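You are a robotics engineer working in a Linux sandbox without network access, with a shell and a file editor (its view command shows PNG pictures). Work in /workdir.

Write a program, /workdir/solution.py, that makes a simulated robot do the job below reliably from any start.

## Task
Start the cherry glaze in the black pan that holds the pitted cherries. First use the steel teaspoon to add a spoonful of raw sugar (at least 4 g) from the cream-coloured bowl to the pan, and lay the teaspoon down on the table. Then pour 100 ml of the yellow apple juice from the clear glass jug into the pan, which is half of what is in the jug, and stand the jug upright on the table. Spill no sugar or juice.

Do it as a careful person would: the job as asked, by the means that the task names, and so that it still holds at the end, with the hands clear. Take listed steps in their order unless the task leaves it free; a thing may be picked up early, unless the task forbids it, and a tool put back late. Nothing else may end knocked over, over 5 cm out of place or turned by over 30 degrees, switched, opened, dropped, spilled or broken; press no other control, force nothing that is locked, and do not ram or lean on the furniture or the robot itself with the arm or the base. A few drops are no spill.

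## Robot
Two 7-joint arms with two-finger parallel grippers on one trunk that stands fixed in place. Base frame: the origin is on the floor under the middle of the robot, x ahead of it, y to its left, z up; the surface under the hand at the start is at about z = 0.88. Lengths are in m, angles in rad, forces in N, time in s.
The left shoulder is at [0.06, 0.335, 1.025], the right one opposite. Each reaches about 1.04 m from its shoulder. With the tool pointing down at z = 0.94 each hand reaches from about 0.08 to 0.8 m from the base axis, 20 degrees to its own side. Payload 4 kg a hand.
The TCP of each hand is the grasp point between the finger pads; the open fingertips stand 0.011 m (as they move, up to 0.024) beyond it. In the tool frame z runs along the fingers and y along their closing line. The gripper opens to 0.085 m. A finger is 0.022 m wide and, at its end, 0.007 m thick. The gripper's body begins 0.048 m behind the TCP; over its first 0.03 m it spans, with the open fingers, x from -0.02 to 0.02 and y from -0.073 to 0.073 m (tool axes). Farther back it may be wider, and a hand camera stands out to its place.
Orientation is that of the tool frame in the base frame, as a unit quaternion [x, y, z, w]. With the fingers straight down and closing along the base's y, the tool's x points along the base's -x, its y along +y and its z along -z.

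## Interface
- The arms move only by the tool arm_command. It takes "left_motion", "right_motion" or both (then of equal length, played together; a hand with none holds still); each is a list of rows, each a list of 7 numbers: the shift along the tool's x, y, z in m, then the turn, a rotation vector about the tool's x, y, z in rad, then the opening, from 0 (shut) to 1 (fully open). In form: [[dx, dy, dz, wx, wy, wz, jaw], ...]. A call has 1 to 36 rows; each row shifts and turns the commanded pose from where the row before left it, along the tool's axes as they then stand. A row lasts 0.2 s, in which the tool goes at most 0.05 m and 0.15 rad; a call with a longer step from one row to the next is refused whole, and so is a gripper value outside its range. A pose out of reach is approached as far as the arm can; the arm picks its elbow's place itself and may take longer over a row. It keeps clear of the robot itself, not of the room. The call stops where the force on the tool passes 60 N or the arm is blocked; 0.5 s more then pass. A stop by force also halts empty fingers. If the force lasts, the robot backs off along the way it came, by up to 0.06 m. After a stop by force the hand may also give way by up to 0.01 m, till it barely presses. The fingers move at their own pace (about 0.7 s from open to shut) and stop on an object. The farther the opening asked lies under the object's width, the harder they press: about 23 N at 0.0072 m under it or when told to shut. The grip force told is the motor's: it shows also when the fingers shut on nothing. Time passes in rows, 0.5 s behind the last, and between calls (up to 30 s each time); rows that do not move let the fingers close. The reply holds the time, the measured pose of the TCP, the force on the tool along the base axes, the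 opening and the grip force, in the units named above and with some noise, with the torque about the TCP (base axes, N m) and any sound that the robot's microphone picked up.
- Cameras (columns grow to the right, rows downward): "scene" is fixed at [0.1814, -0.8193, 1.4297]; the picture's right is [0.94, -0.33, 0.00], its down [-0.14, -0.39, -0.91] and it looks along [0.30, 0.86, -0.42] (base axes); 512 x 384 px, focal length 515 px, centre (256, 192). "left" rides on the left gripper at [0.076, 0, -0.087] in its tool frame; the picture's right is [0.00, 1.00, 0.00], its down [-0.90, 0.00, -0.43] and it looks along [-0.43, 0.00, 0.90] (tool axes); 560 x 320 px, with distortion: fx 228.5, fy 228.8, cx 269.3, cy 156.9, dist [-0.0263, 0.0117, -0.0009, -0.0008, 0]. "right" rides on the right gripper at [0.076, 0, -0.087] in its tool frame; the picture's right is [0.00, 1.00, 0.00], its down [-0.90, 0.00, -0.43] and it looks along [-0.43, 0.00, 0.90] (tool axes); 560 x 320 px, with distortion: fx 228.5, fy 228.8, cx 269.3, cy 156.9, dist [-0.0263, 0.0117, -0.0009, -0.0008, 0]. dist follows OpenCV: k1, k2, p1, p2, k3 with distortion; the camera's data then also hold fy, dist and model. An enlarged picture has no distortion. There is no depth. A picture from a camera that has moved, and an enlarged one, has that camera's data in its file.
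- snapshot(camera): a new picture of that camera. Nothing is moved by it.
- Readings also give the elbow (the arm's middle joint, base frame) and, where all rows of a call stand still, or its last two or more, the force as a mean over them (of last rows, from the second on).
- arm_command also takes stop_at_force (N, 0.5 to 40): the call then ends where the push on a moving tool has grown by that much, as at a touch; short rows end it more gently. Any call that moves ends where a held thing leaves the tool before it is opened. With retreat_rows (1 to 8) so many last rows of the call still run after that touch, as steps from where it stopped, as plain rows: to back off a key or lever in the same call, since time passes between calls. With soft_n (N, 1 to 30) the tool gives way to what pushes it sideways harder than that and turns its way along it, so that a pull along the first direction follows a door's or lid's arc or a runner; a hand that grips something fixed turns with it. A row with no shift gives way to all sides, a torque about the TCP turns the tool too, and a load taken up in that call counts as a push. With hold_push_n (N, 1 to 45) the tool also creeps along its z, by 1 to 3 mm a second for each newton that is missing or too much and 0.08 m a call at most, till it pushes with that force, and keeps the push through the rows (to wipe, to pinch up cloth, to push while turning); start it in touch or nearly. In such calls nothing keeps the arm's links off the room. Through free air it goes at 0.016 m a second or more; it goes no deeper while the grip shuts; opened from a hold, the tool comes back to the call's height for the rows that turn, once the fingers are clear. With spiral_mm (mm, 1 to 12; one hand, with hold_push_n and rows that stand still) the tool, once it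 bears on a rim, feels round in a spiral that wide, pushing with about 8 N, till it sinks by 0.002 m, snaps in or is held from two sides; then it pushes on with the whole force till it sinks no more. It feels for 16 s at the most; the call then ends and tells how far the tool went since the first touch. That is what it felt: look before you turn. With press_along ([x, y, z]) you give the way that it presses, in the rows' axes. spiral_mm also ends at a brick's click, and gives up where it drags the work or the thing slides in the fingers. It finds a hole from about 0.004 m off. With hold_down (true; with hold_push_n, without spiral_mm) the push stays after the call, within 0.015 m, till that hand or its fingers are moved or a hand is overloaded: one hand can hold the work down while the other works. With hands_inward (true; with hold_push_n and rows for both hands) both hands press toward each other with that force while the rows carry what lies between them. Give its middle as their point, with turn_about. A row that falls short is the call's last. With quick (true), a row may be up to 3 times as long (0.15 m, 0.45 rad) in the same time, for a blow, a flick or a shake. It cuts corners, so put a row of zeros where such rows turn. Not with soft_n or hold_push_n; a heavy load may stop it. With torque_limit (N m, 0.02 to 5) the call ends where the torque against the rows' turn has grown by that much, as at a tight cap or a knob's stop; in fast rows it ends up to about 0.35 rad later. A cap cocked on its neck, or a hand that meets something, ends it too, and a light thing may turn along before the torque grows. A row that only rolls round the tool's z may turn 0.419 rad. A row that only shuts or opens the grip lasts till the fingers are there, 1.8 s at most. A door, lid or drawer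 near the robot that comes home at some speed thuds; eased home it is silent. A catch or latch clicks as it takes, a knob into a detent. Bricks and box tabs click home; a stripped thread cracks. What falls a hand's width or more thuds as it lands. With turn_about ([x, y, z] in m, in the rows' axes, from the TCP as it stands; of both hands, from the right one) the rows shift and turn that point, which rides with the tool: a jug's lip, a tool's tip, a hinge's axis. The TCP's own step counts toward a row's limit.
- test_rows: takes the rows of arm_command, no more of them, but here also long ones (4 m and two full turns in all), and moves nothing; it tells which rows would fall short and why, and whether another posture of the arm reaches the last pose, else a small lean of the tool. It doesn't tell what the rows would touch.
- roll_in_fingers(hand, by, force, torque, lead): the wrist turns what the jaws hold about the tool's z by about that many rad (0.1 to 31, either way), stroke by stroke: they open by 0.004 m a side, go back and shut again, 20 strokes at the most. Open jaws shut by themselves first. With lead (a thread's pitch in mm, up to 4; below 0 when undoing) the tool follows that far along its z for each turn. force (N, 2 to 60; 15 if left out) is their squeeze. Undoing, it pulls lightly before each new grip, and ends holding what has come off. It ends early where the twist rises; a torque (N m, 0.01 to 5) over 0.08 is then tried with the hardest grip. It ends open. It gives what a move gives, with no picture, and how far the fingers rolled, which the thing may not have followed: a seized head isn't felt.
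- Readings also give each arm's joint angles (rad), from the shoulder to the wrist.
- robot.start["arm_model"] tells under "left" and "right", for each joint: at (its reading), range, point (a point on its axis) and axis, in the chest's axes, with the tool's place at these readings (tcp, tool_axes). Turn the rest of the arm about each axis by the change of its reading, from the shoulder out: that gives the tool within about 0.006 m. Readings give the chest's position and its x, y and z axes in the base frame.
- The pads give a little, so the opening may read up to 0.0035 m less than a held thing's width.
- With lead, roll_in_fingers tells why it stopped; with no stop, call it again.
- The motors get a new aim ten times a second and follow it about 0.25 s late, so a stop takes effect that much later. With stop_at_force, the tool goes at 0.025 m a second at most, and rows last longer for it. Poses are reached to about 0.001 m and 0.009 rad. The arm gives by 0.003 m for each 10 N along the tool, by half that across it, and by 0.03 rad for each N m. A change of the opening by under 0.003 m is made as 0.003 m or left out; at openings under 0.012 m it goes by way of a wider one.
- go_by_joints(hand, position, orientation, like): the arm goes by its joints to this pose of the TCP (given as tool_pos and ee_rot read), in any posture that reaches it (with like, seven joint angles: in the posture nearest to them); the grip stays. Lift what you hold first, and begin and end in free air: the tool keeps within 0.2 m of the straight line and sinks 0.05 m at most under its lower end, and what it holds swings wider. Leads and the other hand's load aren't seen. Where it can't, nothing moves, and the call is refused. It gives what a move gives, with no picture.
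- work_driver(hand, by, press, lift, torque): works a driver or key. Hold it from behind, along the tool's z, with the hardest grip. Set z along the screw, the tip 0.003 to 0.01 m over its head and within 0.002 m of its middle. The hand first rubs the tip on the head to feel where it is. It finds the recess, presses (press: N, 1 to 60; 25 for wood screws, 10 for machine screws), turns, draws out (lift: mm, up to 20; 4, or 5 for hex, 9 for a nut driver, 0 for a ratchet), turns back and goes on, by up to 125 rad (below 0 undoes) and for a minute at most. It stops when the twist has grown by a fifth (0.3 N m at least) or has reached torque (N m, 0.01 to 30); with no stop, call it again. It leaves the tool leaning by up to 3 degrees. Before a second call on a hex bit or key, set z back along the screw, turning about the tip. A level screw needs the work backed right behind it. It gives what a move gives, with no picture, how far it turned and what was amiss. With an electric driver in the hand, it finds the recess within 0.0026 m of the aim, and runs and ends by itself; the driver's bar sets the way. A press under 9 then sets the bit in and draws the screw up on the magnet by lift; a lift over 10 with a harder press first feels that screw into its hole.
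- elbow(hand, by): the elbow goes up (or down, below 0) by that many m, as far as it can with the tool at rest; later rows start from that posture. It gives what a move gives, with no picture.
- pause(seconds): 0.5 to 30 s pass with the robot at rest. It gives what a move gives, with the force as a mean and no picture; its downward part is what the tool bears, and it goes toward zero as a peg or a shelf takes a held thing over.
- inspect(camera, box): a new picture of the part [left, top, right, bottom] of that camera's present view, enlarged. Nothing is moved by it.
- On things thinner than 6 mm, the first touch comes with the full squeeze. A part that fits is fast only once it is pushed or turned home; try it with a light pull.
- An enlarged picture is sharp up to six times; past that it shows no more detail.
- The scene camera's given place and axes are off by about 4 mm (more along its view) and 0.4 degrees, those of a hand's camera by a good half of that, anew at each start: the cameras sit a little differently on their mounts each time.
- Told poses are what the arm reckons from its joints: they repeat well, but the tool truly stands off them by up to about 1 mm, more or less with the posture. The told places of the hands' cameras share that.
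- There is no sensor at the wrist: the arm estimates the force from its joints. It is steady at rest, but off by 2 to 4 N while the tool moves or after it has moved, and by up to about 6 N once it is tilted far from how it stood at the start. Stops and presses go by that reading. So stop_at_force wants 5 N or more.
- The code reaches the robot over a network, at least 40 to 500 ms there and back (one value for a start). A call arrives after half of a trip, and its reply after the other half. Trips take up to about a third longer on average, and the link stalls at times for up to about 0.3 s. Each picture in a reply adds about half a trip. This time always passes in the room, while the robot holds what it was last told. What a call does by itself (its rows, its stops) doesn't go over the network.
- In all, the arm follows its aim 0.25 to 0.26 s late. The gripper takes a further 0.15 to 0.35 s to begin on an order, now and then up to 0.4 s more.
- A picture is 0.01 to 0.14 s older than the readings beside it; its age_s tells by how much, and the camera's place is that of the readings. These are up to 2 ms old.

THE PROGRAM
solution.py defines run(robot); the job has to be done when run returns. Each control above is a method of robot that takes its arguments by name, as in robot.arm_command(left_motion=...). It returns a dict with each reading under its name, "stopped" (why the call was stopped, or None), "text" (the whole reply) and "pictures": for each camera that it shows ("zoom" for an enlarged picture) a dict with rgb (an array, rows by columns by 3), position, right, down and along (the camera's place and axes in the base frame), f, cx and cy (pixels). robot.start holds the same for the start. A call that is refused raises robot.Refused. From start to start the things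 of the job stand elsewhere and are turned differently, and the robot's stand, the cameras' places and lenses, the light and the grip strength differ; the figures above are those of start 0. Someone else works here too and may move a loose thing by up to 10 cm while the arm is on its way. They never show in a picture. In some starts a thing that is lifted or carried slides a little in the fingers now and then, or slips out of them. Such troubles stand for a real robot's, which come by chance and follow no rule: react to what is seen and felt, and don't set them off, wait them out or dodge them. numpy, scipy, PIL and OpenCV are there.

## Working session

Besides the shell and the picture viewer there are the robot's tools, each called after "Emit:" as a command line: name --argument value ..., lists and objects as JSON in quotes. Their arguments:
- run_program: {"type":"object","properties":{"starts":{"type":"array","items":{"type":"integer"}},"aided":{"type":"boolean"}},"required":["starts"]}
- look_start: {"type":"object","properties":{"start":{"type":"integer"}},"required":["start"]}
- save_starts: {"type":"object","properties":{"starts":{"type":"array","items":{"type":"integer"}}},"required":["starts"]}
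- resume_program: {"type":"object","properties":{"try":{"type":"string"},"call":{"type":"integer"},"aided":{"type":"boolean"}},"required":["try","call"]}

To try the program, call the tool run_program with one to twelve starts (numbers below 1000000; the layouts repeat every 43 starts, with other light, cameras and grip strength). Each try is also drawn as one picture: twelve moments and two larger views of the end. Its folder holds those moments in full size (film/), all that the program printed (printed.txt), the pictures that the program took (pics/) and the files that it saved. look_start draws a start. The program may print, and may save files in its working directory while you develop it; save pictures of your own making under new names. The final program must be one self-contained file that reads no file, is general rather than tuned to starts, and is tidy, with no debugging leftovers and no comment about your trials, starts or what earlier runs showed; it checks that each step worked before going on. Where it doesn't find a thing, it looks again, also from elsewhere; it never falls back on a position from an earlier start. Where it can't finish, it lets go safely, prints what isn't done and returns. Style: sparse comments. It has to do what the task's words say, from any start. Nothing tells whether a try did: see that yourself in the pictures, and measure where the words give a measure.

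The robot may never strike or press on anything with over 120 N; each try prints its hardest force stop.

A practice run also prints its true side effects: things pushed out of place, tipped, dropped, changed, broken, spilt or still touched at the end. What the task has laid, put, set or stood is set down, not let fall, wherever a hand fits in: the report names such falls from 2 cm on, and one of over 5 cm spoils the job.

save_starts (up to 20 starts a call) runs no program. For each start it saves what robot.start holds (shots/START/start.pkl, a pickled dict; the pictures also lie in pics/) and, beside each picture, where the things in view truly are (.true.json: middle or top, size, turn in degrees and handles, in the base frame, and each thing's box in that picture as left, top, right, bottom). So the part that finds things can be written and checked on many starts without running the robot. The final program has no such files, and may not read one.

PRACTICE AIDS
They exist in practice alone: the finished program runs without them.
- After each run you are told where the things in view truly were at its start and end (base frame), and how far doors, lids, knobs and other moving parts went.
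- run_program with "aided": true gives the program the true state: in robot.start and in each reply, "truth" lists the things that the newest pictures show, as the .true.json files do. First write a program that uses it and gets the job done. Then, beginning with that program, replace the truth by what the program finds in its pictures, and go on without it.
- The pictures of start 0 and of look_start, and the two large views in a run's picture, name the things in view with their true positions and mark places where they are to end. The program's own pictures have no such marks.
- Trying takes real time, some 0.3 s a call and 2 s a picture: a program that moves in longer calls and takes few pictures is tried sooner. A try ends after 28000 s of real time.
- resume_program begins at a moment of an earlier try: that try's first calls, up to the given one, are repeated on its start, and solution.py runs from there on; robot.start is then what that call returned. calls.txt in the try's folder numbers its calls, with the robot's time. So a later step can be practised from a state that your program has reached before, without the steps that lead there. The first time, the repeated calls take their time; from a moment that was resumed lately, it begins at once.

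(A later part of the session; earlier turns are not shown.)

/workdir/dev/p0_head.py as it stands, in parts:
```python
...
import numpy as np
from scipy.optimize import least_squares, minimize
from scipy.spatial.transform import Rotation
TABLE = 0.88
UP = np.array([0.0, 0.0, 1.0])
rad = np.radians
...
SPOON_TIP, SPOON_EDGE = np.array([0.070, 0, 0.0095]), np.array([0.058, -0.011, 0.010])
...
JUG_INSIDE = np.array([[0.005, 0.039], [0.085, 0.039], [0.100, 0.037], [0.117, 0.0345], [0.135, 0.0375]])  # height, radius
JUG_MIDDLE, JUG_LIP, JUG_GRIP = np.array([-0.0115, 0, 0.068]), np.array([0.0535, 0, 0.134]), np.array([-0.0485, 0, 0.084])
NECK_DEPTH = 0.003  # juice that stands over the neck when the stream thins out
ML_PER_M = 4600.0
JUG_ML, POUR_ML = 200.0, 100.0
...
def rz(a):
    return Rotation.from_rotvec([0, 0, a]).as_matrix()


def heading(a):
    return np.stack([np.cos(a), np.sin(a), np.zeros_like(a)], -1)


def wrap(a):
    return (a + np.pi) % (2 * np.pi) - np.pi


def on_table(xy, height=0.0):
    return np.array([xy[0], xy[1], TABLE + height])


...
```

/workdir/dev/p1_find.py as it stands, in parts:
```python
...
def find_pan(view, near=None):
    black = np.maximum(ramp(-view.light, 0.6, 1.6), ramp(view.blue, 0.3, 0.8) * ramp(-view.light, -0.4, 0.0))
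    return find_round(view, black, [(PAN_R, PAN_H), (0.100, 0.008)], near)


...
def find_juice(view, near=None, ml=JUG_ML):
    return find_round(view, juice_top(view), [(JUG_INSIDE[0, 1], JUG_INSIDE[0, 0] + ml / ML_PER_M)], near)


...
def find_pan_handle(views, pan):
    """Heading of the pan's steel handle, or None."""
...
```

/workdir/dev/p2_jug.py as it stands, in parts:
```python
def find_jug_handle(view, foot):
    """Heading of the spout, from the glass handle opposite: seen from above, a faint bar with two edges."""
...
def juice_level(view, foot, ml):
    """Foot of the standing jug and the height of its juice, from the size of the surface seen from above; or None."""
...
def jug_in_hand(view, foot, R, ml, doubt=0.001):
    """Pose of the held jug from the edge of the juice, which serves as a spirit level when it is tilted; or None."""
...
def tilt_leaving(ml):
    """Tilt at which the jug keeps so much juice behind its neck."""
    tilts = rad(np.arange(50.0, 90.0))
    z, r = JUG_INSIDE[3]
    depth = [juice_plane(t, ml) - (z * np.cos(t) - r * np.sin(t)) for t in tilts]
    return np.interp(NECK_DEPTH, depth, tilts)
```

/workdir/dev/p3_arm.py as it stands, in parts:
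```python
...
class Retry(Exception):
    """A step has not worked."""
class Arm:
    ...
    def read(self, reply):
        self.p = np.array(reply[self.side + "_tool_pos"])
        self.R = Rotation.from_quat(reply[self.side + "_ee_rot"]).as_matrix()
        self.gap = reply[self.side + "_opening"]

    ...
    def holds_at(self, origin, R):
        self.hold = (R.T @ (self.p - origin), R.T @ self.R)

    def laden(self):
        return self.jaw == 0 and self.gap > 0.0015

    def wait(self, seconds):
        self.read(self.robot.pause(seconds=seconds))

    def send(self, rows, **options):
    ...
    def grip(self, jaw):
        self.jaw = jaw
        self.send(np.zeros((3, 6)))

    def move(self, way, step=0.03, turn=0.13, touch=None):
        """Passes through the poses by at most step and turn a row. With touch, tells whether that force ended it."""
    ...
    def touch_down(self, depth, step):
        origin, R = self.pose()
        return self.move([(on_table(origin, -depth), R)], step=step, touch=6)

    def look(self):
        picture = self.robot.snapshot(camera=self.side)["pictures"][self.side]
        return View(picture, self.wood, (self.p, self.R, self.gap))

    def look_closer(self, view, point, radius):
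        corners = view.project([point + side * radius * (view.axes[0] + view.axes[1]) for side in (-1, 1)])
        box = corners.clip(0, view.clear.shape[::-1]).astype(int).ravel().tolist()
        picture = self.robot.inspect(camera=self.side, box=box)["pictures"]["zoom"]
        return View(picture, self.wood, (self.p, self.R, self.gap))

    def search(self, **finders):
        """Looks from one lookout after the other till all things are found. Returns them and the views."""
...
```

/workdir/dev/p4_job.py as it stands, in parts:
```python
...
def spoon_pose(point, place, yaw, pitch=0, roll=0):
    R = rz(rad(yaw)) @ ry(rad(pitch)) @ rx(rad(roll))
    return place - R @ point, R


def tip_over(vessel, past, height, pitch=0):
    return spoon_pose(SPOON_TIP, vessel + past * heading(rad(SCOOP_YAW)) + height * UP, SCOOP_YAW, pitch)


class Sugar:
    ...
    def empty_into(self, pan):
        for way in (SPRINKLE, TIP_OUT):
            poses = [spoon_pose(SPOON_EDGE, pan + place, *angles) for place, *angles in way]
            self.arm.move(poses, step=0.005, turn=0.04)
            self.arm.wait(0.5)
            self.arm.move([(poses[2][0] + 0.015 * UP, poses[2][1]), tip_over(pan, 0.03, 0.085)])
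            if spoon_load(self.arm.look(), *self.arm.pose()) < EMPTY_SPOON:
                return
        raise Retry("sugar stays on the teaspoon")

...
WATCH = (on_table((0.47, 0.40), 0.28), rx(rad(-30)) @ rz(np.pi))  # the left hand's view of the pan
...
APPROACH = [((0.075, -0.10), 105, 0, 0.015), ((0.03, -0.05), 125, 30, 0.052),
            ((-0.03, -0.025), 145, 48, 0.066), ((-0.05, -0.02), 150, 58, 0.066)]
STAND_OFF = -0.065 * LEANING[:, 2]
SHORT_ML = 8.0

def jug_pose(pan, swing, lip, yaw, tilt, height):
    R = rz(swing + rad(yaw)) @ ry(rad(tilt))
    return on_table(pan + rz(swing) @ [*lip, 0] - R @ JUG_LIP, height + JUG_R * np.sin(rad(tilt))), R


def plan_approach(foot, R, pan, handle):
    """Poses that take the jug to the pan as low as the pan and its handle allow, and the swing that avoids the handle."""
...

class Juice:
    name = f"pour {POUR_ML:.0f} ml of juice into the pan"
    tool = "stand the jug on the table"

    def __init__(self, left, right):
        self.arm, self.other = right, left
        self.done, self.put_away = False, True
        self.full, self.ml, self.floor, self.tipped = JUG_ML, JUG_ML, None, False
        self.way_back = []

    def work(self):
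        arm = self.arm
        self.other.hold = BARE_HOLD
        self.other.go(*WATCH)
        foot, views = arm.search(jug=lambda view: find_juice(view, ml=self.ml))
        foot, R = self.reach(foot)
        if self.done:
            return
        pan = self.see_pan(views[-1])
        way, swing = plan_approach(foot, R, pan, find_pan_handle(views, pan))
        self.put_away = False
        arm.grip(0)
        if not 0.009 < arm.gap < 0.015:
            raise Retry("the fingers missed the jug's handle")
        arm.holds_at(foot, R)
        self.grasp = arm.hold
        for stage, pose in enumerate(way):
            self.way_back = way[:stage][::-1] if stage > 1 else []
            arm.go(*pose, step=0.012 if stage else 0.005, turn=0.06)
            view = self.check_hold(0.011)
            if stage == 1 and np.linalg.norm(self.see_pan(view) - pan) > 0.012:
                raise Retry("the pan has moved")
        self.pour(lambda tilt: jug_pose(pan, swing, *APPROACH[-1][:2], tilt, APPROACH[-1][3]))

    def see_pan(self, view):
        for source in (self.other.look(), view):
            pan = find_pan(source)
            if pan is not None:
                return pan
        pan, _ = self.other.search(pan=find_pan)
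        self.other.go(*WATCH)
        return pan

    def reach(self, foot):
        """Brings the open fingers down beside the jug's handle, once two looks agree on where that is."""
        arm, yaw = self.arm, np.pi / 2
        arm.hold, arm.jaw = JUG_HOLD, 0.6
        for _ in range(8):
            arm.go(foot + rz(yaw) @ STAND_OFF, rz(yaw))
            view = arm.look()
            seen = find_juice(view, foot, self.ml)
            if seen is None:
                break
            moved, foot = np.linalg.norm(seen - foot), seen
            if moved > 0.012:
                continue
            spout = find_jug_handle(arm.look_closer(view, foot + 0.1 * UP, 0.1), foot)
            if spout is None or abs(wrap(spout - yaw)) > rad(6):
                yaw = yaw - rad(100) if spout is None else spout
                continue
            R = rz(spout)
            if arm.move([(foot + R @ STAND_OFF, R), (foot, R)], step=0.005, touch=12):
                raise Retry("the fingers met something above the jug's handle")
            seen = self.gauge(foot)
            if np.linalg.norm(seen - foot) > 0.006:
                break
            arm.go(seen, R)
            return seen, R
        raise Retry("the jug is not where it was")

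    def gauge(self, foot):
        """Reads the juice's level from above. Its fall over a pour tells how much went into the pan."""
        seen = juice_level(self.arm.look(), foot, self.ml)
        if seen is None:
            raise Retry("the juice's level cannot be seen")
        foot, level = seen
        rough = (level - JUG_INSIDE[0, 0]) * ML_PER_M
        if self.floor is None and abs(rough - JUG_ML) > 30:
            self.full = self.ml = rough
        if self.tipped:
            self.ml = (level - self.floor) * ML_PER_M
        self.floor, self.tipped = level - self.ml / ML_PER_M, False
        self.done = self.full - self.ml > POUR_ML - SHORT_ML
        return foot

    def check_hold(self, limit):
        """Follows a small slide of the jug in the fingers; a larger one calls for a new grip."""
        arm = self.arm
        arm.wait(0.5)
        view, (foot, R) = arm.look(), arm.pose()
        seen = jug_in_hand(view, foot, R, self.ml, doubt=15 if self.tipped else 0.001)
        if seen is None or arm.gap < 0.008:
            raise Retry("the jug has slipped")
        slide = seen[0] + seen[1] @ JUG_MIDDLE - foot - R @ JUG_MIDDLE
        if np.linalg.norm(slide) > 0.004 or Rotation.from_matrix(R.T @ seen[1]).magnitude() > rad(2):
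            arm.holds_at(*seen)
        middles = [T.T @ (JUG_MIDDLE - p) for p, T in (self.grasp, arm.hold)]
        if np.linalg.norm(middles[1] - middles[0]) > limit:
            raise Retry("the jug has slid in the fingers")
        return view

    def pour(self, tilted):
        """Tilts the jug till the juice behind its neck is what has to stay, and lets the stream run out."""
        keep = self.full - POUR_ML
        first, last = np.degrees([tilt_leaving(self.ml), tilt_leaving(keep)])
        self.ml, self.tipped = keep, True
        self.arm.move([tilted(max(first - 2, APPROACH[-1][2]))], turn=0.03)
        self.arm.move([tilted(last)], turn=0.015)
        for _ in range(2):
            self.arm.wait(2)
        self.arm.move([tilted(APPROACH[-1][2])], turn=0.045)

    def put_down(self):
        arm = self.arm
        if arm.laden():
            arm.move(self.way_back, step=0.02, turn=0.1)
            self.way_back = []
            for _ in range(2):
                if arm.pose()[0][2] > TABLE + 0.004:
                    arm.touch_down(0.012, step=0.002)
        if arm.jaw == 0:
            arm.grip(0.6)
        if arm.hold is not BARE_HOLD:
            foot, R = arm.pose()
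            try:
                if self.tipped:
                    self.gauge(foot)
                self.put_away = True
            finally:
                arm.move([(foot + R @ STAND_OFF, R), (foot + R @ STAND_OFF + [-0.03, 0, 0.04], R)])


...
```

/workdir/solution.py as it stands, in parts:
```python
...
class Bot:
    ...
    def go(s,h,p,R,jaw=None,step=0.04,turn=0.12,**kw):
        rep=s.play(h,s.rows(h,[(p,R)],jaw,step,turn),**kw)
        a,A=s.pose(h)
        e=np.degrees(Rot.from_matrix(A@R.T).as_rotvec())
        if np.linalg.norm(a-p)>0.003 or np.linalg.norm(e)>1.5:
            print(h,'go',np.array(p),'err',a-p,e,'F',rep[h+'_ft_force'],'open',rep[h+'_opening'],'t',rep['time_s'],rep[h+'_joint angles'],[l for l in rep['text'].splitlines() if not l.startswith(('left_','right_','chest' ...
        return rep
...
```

```bash
cd /workdir; python3 - <<'EOF'
s=open('dev/p4_job.py').read()
head=s[:s.index('class Juice:')]
head=head.replace('''            poses = [spoon_pose(SPOON_EDGE, pan + place, *angles) for place, *angles in way]
            self.arm.move(poses, step=0.005, turn=0.04)
            self.arm.wait(0.5)
            self.arm.move([(poses[2][0] + 0.015 * UP, poses[2][1]), tip_over(pan, 0.03, 0.085)])
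''','''            self.arm.move([spoon_pose(SPOON_EDGE, pan + place, *angles) for place, *angles in way], step=0.005, turn=0.04)
            self.arm.wait(0.5)
            middle, R = self.arm.pose()
            self.arm.move([(middle + 0.015 * UP, R), tip_over(pan, 0.03, 0.085)], turn=0.1)
''')
tail='''class Juice:
    name = f"pour {POUR_ML:.0f} ml of juice into the pan"
    tool = "stand the jug on the table"

    def __init__(self, left, right):
        self.arm, self.other = right, left
        self.done, self.put_away = False, True
        self.full, self.ml, self.pours, self.tipped = JUG_ML, JUG_ML, 0, False
        self.offset = None  # by how much the hand's camera sees the jug too high
        self.way_back = []

    def work(self):
        arm = self.arm
        self.other.hold = BARE_HOLD
        self.other.go(*WATCH)
        foot, views = arm.search(jug=lambda view: find_juice(view, ml=self.ml))
        foot, R = self.reach(foot)
        if self.done:
            return
        pan = self.see_pan(views[-1])
        way, swing = plan_approach(foot, R, pan, find_pan_handle(views, pan))
        self.put_away = False
        arm.grip(0)
        if not 0.009 < arm.gap < 0.015:
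            raise Retry("the fingers missed the jug's handle")
        arm.holds_at(foot, R)
        gripped = arm.hold
        for stage, pose in enumerate(way):
            self.way_back = way[:stage][::-1] if pose[0][2] > TABLE + 0.02 else []
            arm.go(*pose, step=0.012 if stage else 0.005, turn=0.06)
            view = self.follow_slide()
            before, now = (T.T @ (JUG_MIDDLE - p) for p, T in (gripped, arm.hold))
            if view is None or np.linalg.norm(now - before) > 0.011:
                raise Retry("the jug has slid in the fingers")
            if stage == 1 and np.linalg.norm(self.see_pan(view) - pan) > 0.015:
                raise Retry("the pan has moved")
        self.pour(lambda tilt: jug_pose(pan, swing, *APPROACH[-1][:2], tilt, APPROACH[-1][3]))

    def see_pan(self, view):
        for source in (self.other.look(), view):
            pan = find_pan(source)
            if pan is not None:
                return pan
        pan, _ = self.other.search(pan=find_pan)
        self.other.go(*WATCH)
        return pan

    def reach(self, foot):
        """Brings the open fingers down beside the jug's handle, once they hover right over it."""
        arm, yaw, facing = self.arm, np.pi / 2, False
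        arm.hold, arm.jaw = JUG_HOLD, 0.6
        for _ in range(8):
            arm.go(foot + rz(yaw) @ STAND_OFF, rz(yaw))
            view = arm.look()
            seen = find_juice(view, foot, self.ml)
            if seen is None:
                break
            moved, foot = np.linalg.norm(seen - foot) > 0.015, seen
            if moved:
                facing = False
                continue
            spout = find_jug_handle(arm.look_closer(view, foot + 0.1 * UP, 0.1), foot)
            if spout is None and not facing:
                yaw += rad(50)
                continue
            turn = 0.0 if spout is None else wrap(spout - yaw)
            yaw, facing = yaw + turn, True
            if abs(turn) > rad(6):
                continue
            R = rz(yaw)
            arm.move([(foot + R @ STAND_OFF, R)])
            if arm.move([(foot, R)], step=0.008, touch=12):
                raise Retry("the fingers met something above the jug's handle")
            seen = self.gauge(foot)
            if np.linalg.norm(seen - foot) > 0.007:
                break
            arm.go(seen, R)
            return seen, R
        raise Retry("the jug is not where it was")

    def gauge(self, foot):
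        """Reads the level in the standing jug. Its fall over a pour tells how much went into the pan."""
        seen = juice_level(self.arm.look(), foot, self.ml)
        if seen is None:
            raise Retry("the juice's level cannot be seen")
        foot, depth = seen[0], seen[1] - JUG_INSIDE[0, 0]
        if self.offset is None and abs(depth * ML_PER_M - JUG_ML) > 30:
            self.full = self.ml = depth * ML_PER_M
        if self.tipped:
            self.ml = (depth - self.offset) * ML_PER_M
        self.offset, self.tipped = depth - self.ml / ML_PER_M, False
        self.done, self.put_away = self.full - self.ml > POUR_ML - SHORT_ML, True
        return foot

    def follow_slide(self):
        """Corrects the hold if the jug has slid in the fingers. Returns the view, or None if the jug isn't in it."""
        arm = self.arm
        arm.wait(0.5)
        view, (foot, R) = arm.look(), arm.pose()
        offset = self.offset * R[:, 2]
        seen = jug_in_hand(view, foot + offset, R, self.ml, doubt=15 if self.tipped else 0.001)
        if seen is None or arm.gap < 0.008:
            return None
        slide = seen[0] - offset - foot + (seen[1] - R) @ JUG_MIDDLE
        if np.linalg.norm(slide) > 0.004 or Rotation.from_matrix(R.T @ seen[1]).magnitude() > rad(2):
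            arm.holds_at(seen[0] - offset, seen[1])
        return view

    def pour(self, tilted):
        """Tilts the jug till the juice behind its neck is what has to stay, and lets the stream run out."""
        keep, ready = self.full - POUR_ML, APPROACH[-1][2]
        first, last = np.degrees([tilt_leaving(self.ml), tilt_leaving(keep)])
        last += max(0, self.pours - 1)
        self.ml, self.tipped, self.pours = keep, True, self.pours + 1
        self.arm.move([tilted(max(first - 2, ready))], turn=0.03)
        self.arm.move([tilted(last)], turn=0.015)
        for _ in range(2):
            self.arm.wait(2)
        self.arm.move([tilted(ready)], turn=0.045)

    def put_down(self):
        arm = self.arm
        while arm.laden() and self.way_back:
            if len(self.way_back) == 2:
                self.follow_slide()
            try:
                arm.move(self.way_back[:1], step=0.02, turn=0.1)
            except Retry:
                self.way_back = [(foot + 0.025 * UP, R) for foot, R in [arm.pose()] + self.way_back]
                raise
            self.way_back.pop(0)
        for _ in range(2):
            if arm.laden() and arm.pose()[0][2] > TABLE + 0.004:
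                arm.touch_down(0.012, step=0.002)
        if arm.jaw == 0:
            arm.grip(0.6)
        if arm.hold is BARE_HOLD:
            return
        foot, R = arm.pose()
        try:
            if not self.put_away:
                self.gauge(foot)
        finally:
            arm.move([(foot + R @ STAND_OFF, R), (foot + R @ STAND_OFF + [-0.03, 0, 0.04], R)])
            arm.hold = BARE_HOLD


def attempt(action):
    try:
        action()
    except Retry as trouble:
        print(f"Trouble: {trouble}")
        return False
    return True


def run(robot):
    left, right = Arm(robot, "left", 36), Arm(robot, "right", 9)
    sugar, juice = Sugar(left, right), Juice(left, right)
    for step in (sugar, juice):
        for _ in range(7):
            attempt(step.work)
            if not any(attempt(step.put_down) for _ in range(3)) or step.done:
                break
        if not step.done or step.arm.laden():
            break
    undone = [text for step in (sugar, juice) for text, done in ((step.name, step.done), (step.tool, step.put_away)) if not done]
    print(f"Not done: {'; '.join(undone)}" if undone else f"Done, with {juice.full - juice.ml:.0f} ml of juice poured")
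'''
open('dev/p4_job.py','w').write(head+tail)
EOF
cat > dev/w_dev.py <<'EOF'


# ================================================================ DEV ONLY
import pickle as _pk
DBG = []
_S = dict(t=0.0, known={}, n=0, last={})
np.set_printoptions(precision=1, suppress=True, linewidth=200)
def _say(*a): print('%6.1f' % _S['t'], *a, file=open('log.txt', 'a'))
class _Proxy:
    def __init__(s, r): s._r = r; s.start = r.start; s.Refused = r.Refused; s._note(r.start)
    def _note(s, rep):
        for t in rep.get('truth') or []: _S['known'][t['name']] = t
        if rep.get('truth'): _S['truth'] = rep['truth']
        if 'time_s' in rep: _S['t'] = rep['time_s']
        if 'left_tool_pos' in rep: _S['last'] = {k: v for k, v in rep.items() if k.startswith(('left', 'right', 'time'))}
    def __getattr__(s, name):
        f = getattr(s._r, name)
        def g(**kw):
            rep = f(**kw); s._note(rep)
            if rep.get('stopped'): _say('stop', rep['stopped'][:90])
            if 'reach' in rep.get('text', ''): _say('REACH', [l[:110] for l in rep['text'].splitlines() if 'reach' in l])
            if 'heard' in rep.get('text', '') or 'sound' in rep.get('text', ''): _say('SOUND', [l[:110] for l in rep['text'].splitlines() if 'heard' in l or 'sound' in l])
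            if name in ('snapshot', 'inspect'):
                _S['n'] += 1; c = list(rep['pictures'].values())[0]
                _pk.dump(dict(cam=c, known=dict(_S['known']), truth=rep.get('truth'), state=_S['last'], poses={k: a.pose() for k, a in _S.get('arms', {}).items()}), open('%s_%03d.pkl' % (kw['camera'][0], _S['n']), 'wb'))
            return rep
        return g
def _places():
    K = _S['known']; o = {}
    if 'black pan' in K: t = K['black pan']; a = rad(t['yaw']); o['pan'] = on_table(np.array(t['centre']) - 0.095 * heading(a))
    if 'cream sugar bowl' in K: o['bowl'] = on_table(K['cream sugar bowl']['centre'])
    if 'teaspoon' in K: o['spoon'] = on_table(K['teaspoon']['centre'])
    if 'glass juice jug' in K: t = K['glass juice jug']; o['jug'] = on_table(np.array(t['centre']) - 0.0115 * heading(rad(t['yaw'])))
    return o
def _wrap(name, show):
    f = globals()[name]
    def g(*a, **k):
        DBG.clear(); r = f(*a, **k)
        try: _say('#%03d' % _S['n'], name, None if r is None else show(r, *a), DBG[-1:])
        except Exception as e: _say('#%03d' % _S['n'], name, r, repr(e))
        return r
    globals()[name] = g
def _err(p, key): return (p - _places()[key])[:2] * 1000 if key in _places() else p[:2] * 1000
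def _T(n): return _S['known'].get(n)
def _spoon_true(o, R):
    s = _T('teaspoon')
    return 'true', R.T @ (np.array(s['centre']) - o - R @ [0, 0, 0.007]) * 1000, s['tilt'] if s else None
def _jug_true(o, R):
    j = _T('glass juice jug')
    return ('true', R.T @ (np.array(j['centre']) - o - R @ JUG_MIDDLE) * 1000, round(j['tilt'] - np.degrees(np.arccos(min(1, R[2, 2]))), 1)) if j else ()
_wrap('find_pan', lambda r, *a: _err(r, 'pan'))
_wrap('find_bowl', lambda r, *a: _err(r, 'bowl'))
_wrap('find_juice', lambda r, *a: _err(r, 'jug'))
_wrap('find_spoon', lambda r, *a: (_err(r[0], 'spoon'), round(float(np.degrees(wrap(r[1] - (rad(_T('teaspoon')['yaw']) if _T('teaspoon') else 0)))), 1), _T('teaspoon') and _T('teaspoon')['tilt'], r[0][:2] * 100))
_wrap('find_clear_spot', lambda r, v, s, y: (r[:2] * 100, (r - s)[:2] * 100))
_wrap('find_pan_handle', lambda r, *a: round(float(np.degrees(r))))
_wrap('find_jug_handle', lambda r, *a: (round(float(np.degrees(r))), _T('glass juice jug') and _T('glass juice jug')['yaw'] + 180))
_wrap('juice_level', lambda r, *a: (_err(r[0], 'jug'), round(r[1] * 1000, 1)))
_wrap('spoon_in_hand', lambda r, v, o, R: (R.T @ r[0] * 1000, np.degrees(r[1]), _T('teaspoon') and _spoon_true(o, R)))
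_wrap('spoon_load', lambda r, v, o, R: (round(float(r), 2), _T('teaspoon') and _spoon_true(o, R)))
_wrap('jug_in_hand', lambda r, v, o, R, *a: (round(float(np.degrees(np.arccos(min(1, R[2, 2]))))), R.T @ (r[0] - o + (r[1] - R) @ JUG_MIDDLE) * 1000, round(float(np.degrees(Rotation.from_matrix(R.T @ r[1]).as_rotvec()[1])), 1), _jug_true(*_S['arms']['right'].pose())))
_init = Arm.__init__
def _i(s, robot, side, *a): _init(s, robot, side, *a); _S.setdefault('arms', {})[side] = s
Arm.__init__ = _i
_grip = Arm.grip
def _g(s, jaw): _grip(s, jaw); _say('grip', s.side, jaw, s.gap, 'z %.1f' % ((s.pose()[0][2] - TABLE) * 1000))
Arm.grip = _g
_att = attempt
def attempt(action):
    _say('--', action.__qualname__); r = _att(action)
    if not r: _say('-- FAILED')
    return r
if DRY:
    def _pour(s, tilted): s.pours += 1
    Juice.pour = _pour
    _gauge = Juice.gauge
    def _ga(s, foot): r = _gauge(s, foot); s.done = s.pours >= DRY; return r
    Juice.gauge = _ga
if SKIP == 'sugar':
    def _w(s): s.done = True
    Sugar.work = _w; Sugar.put_down = lambda s: None
if SKIP == 'juice':
    def _w(s): s.done = True
    Juice.work = _w; Juice.put_down = lambda s: None
_run = run
def run(robot):
    _run(_Proxy(robot)); _say('end'); print('t', _S['t'])
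EOF
cat > dev/build.py <<'EOF'
import sys,glob,re
src=''.join(open(f).read() for f in sorted(glob.glob('dev/p[0-4]_*.py')))
if sys.argv[1]=='final':
    src=''.join(l for l in src.splitlines(True) if 'DBG.append' not in l)
else:
    src+='\nDRY=%s\nSKIP=%r\n'%(sys.argv[1],sys.argv[2] if len(sys.argv)>2 else '')+open('dev/w_dev.py').read()
    for f in sys.argv[3:]: src+=open(f).read()
open('solution.py','w').write(src); compile(src,'solution.py','exec'); print(len(src.splitlines()),'lines')
EOF
sed -i 's/import least_squares, minimize/import least_squares/' dev/p0_head.py; python3 dev/build.py 1; python3 -c "import solution"; python3 --version
```

```text
937 lines
Python 3.13.15
```

Emit:
run_program --starts '[0]' --aided true

```text
start 0: the program ran to its end; ended at 131 s after 78 calls; force stops 0; side effects: none; picture: runs/025_start0/film.png
truly, at the start (base frame, m): teaspoon middle [0.352, 0.289, 0.887], turned -20.0 degrees; cream sugar bowl middle [0.56, 0.15, 0.905], turned -90.0 degrees; black pan middle [0.48, -0.145, 0.933], turned -90.0 degrees; wooden table top [0.6, 0.0, 0.88], turned -90.0 degrees; glass juice jug middle [0.58, -0.313, 0.948], turned -90.0 degrees; pitted cherry middle [0.455, 0.014, 0.895], turned 32.0 degrees; pitted cherry middle [0.481, 0.021, 0.895], turned -51.0 degrees; pitted cherry middle [0.437, -0.007, 0.895], turned -30.0 degrees; pitted cherry middle [0.469, -0.002, 0.895], turned -103.0 degrees; pitted cherry middle [0.513, 0.013, 0.895], turned -143.0 degrees; pitted cherry middle [0.494, -0.004, 0.895], turned 180.0 degrees; pitted cherry middle [0.427, -0.029, 0.895], turned -2.0 degrees; pitted cherry middle [0.455, -0.028, 0.895], turned -78.0 degrees; pitted cherry middle [0.533,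 -0.002, 0.895], turned 102.0 degrees; pitted cherry middle [0.486, -0.031, 0.896], turned -159.0 degrees; pitted cherry middle [0.518, -0.026, 0.895], turned 127.0 degrees
truly, at the end (base frame, m): teaspoon middle [0.394, 0.294, 0.887], turned -107.0 degrees; cream sugar bowl middle [0.559, 0.147, 0.905], turned -91.0 degrees; black pan middle [0.48, -0.145, 0.933], turned -90.0 degrees; wooden table top [0.6, 0.0, 0.88], turned -90.0 degrees; glass juice jug middle [0.58, -0.314, 0.948], turned -90.0 degrees; lime middle [0.75, -0.395, 0.924], turned -87.0 degrees; lime middle [0.783, -0.342, 0.925], turned -92.0 degrees; lime middle [0.764, -0.471, 0.925], turned -90.0 degrees; green apple middle [0.811, -0.415, 0.935], turned -90.0 degrees; steel stone dish middle [0.655, 0.44, 0.895], turned -90.0 degrees; red cherry middle [0.655, 0.293, 0.896], turned 160.0 degrees; red cherry middle [0.673, 0.313, 0.896], turned 110.0 degrees; green apple middle [0.859, -0.348, 0.936], turned -90.0 degrees; lime middle [0.864, -0.437, 0.961], turned -75.0 degrees; red cherry middle [0.661, 0.267, 0.896], turned -149.0 degrees; red cherry middle [0.685, 0.284, 0.896], turned -100.0 degrees
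Done, with 0 ml of juice poured
t 131.0
```

```bash
cd /workdir; sed 's/array//g; s/np.float64//g' runs/025_start0/log.txt; wc -l dev/p*.py
```

```text
   0.0 -- Sugar.work
   4.1 #001 find_spoon (([0. , 1.1]), -1.7, 1, ([35.2, 29. ])) [(0.78, 0.93)]
   4.1 #001 find_bowl [-1.2  1.3] [(0.99, 0.91)]
   4.1 #001 find_pan [-1.3  1.6] [(0.89, 0.99)]
  11.1 #002 find_spoon (([1.5, 3.8]), -1.2, 1, ([35.3, 29.3])) [(0.76, 0.91)]
  13.1 #003 find_spoon (([1. , 3.5]), -0.7, 1, ([35.3, 29.3])) [(0.82, 0.91)]
  14.8 #003 find_clear_spot (([39.5, 29.5]), ([4.2, 0.2])) []
  18.4 stop stopped in row 9 (left hand): the force on the tool changed by as much as was asked; the c
  21.1 grip left 0 0.0081 z 1.7
  26.0 #004 spoon_in_hand (([-0.8, -0.1,  3. ]), ([-6.6, -2.3, -1.6]), ('true', ([ 1.1, -0.9, -0. ]), 4)) []
  32.0 #005 find_bowl [1.9 1.3] [(1.0, 0.97)]
  44.0 #006 spoon_load (0.63, ('true', ([ 1.2,  0.1, -0.4]), 5)) []
  48.5 #007 find_pan [1.9 0.8] [(0.86, 0.88)]
  48.5 #008 spoon_load (0.65, ('true', ([ 2. , -0.8,  0.1]), 5)) []
  64.6 #009 spoon_load (0.05, ('true', ([ 1. , -0.1, -0.4]), 5)) []
  64.6 -- Sugar.put_down
  75.9 stop stopped in row 19 (left hand): the force on the tool changed by as much as was asked; the 
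  77.5 grip left 0.22 0.0189 z -0.0
  82.4 #010 find_spoon (([-0.7,  1.7]), -0.4, 5, ([39.3, 29.6])) [(0.92, 0.97)]
  82.4 -- Juice.work
  85.7 #011 find_juice [1.1 1.7] [(0.75, 0.99)]
  87.9 #012 find_juice [-1.2  3.5] [(0.78, 0.81)]
  87.9 #013 find_jug_handle (90, 90.0) [(0.17, 0.04)]
  92.6 #014 juice_level (([-1.2,  3.1]), (50.3)) []
  93.6 #015 find_pan [-2.9  6.4] [(0.83, 1.0)]
  93.6 #015 find_pan_handle 270 []
  96.1 stop stopped in row 3 (right hand): the held thing left the tool; the commanded pose is now the
  96.1 grip right 0 0.0111 z 0.7
  98.7 #016 jug_in_hand (0, ([3.9, 1.4, 1.2]), 0.0, ('true', ([ 0.6,  0.1, -0. ]), (-0.3))) [(0.93, (0.0))]
 102.7 #017 jug_in_hand (0, ([-0.8,  0.2,  0.1]), -0.0, ('true', ([-4. , -1.6, -1.1]), (-0.2))) [(1.0, (0.0))]
 102.7 #018 find_pan [-3.2  5.6] [(0.84, 0.97)]
 108.8 #019 jug_in_hand (30, ([-1.4, -0.1,  0.3]), -0.1, ('true', ([-4.7, -1.3, -0.3]), (0.1))) [(0.99, (0.0))]
 112.6 #020 jug_in_hand (48, ([-1.7,  0.1, -0.4]), -0.7, ('true', ([-3.9, -1.4, -0.8]), (0.1))) [(1.0, (0.0))]
 115.8 #021 jug_in_hand (58, ([-2.1, -0.4,  0.6]), -1.3, ('true', ([-4. , -1.5, -1.9]), (-0.0))) [(1.0, (0.0))]
 115.8 -- Juice.put_down
 120.1 #022 jug_in_hand (30, ([-0.5, -0.2, -0.5]), 0.4, ('true', ([-4.2, -1.3, -1.3]), (-0.2))) [(0.98, (-0.0))]
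 127.1 stop stopped in row 9 (right hand): the force on the tool changed by as much as was asked; the 
 128.9 grip right 0.6 0.0513 z 1.5
 128.9 #023 juice_level (([-1.3,  3.7]), (50.0)) []
 131.0 end
  107 dev/p0_head.py
  185 dev/p1_find.py
   80 dev/p2_jug.py
  131 dev/p3_arm.py
  344 dev/p4_job.py
  847 total
```

View /workdir/runs/025_start0/film.png

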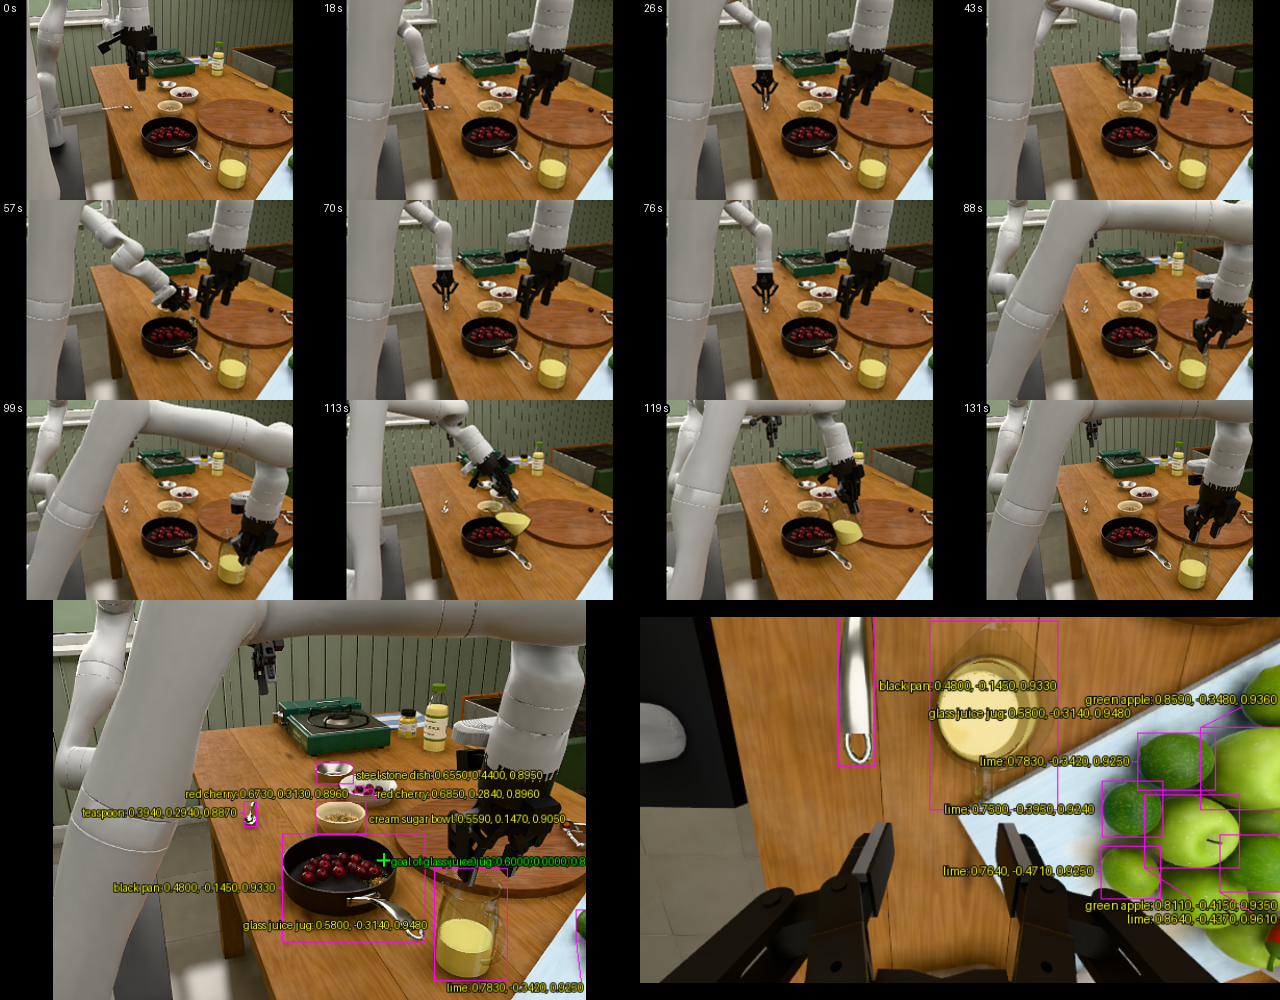

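```bash
cd /workdir; python3 - <<'EOF'
def sub(f,a,b):
    s=open(f).read(); assert s.count(a)==1,(f,a,s.count(a)); open(f,'w').write(s.replace(a,b))
open('dev/sub.py','w').write('''def sub(f,a,b):
    s=open('dev/'+f+'.py').read(); assert s.count(a)==1,(f,a,s.count(a)); open('dev/'+f+'.py','w').write(s.replace(a,b))
''')
exec(open('dev/sub.py').read())
sub('p0_head','np.array([-0.0485, 0, 0.084])','np.array([-0.049, 0, 0.084])')
sub('p3_arm','''        self.send(np.zeros((3, 6)))
''','''        if self.send(np.zeros((3, 6))):
            self.send(np.zeros((3, 6)))
''')
sub('p4_job','''        self.offset = None  # by how much the hand's camera sees the jug too high
''','''        self.offset = None  # where the hand's camera sees the jug, from where it is
''')
sub('p4_job','''        self.put_away = False
        arm.grip(0)
        if not 0.009 < arm.gap < 0.015:
            raise Retry("the fingers missed the jug's handle")
        arm.holds_at(foot, R)
        gripped = arm.hold
''','''        self.take(foot, R)
        gripped = arm.hold
''')
sub('p4_job','''            R = rz(yaw)
            arm.move([(foot + R @ STAND_OFF, R)])
            if arm.move([(foot, R)], step=0.008, touch=12):
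                raise Retry("the fingers met something above the jug's handle")
            seen = self.gauge(foot)
            if np.linalg.norm(seen - foot) > 0.007:
                break
            arm.go(seen, R)
            return seen, R
        raise Retry("the jug is not where it was")
''','''            R = rz(yaw)
            arm.move([(foot + R @ (STAND_OFF - PLAY), R)])
            if arm.move([(foot - R @ PLAY, R)], step=0.008, touch=12):
                raise Retry("the fingers met something above the jug's handle")
            seen = self.gauge(foot)
            if np.linalg.norm(seen - foot) > 0.007:
                break
            return seen, R
        raise Retry("the jug is not where it was")

    def take(self, foot, R):
        """Grips the handle with the fingertips against the jug's wall, which keeps it from swinging down."""
        arm, self.put_away = self.arm, False
        arm.jaw = 0.24
        arm.go(foot - R @ PLAY, R)
        arm.move([(foot + R @ PLAY, R)], step=0.0015)
        arm.grip(0)
        foot, R = arm.pose()
        seen = juice_level(arm.look(), foot, self.ml)
        if not 0.009 < arm.gap < 0.015 or seen is None or np.linalg.norm(seen[0] - on_table(foot)) > 0.008:
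            raise Retry("the fingers missed the jug's handle")
        arm.holds_at(on_table(foot), rz(np.arctan2(R[1, 0], R[0, 0])))
        self.offset[:2] = (R.T @ (seen[0] - foot))[:2]
''')
sub('p4_job','''            self.ml = (depth - self.offset) * ML_PER_M
        self.offset, self.tipped = depth - self.ml / ML_PER_M, False
''','''            self.ml = (depth - self.offset[2]) * ML_PER_M
        self.offset, self.tipped = (depth - self.ml / ML_PER_M) * UP, False
''')
sub('p4_job','offset = self.offset * R[:, 2]','offset = R @ self.offset')
sub('p4_job','''STAND_OFF = -0.065 * LEANING[:, 2]
''','''STAND_OFF, PLAY = -0.065 * LEANING[:, 2], np.array([0.003, 0, 0])
''')
EOF
python3 dev/build.py 2
```

```text
947 lines
```

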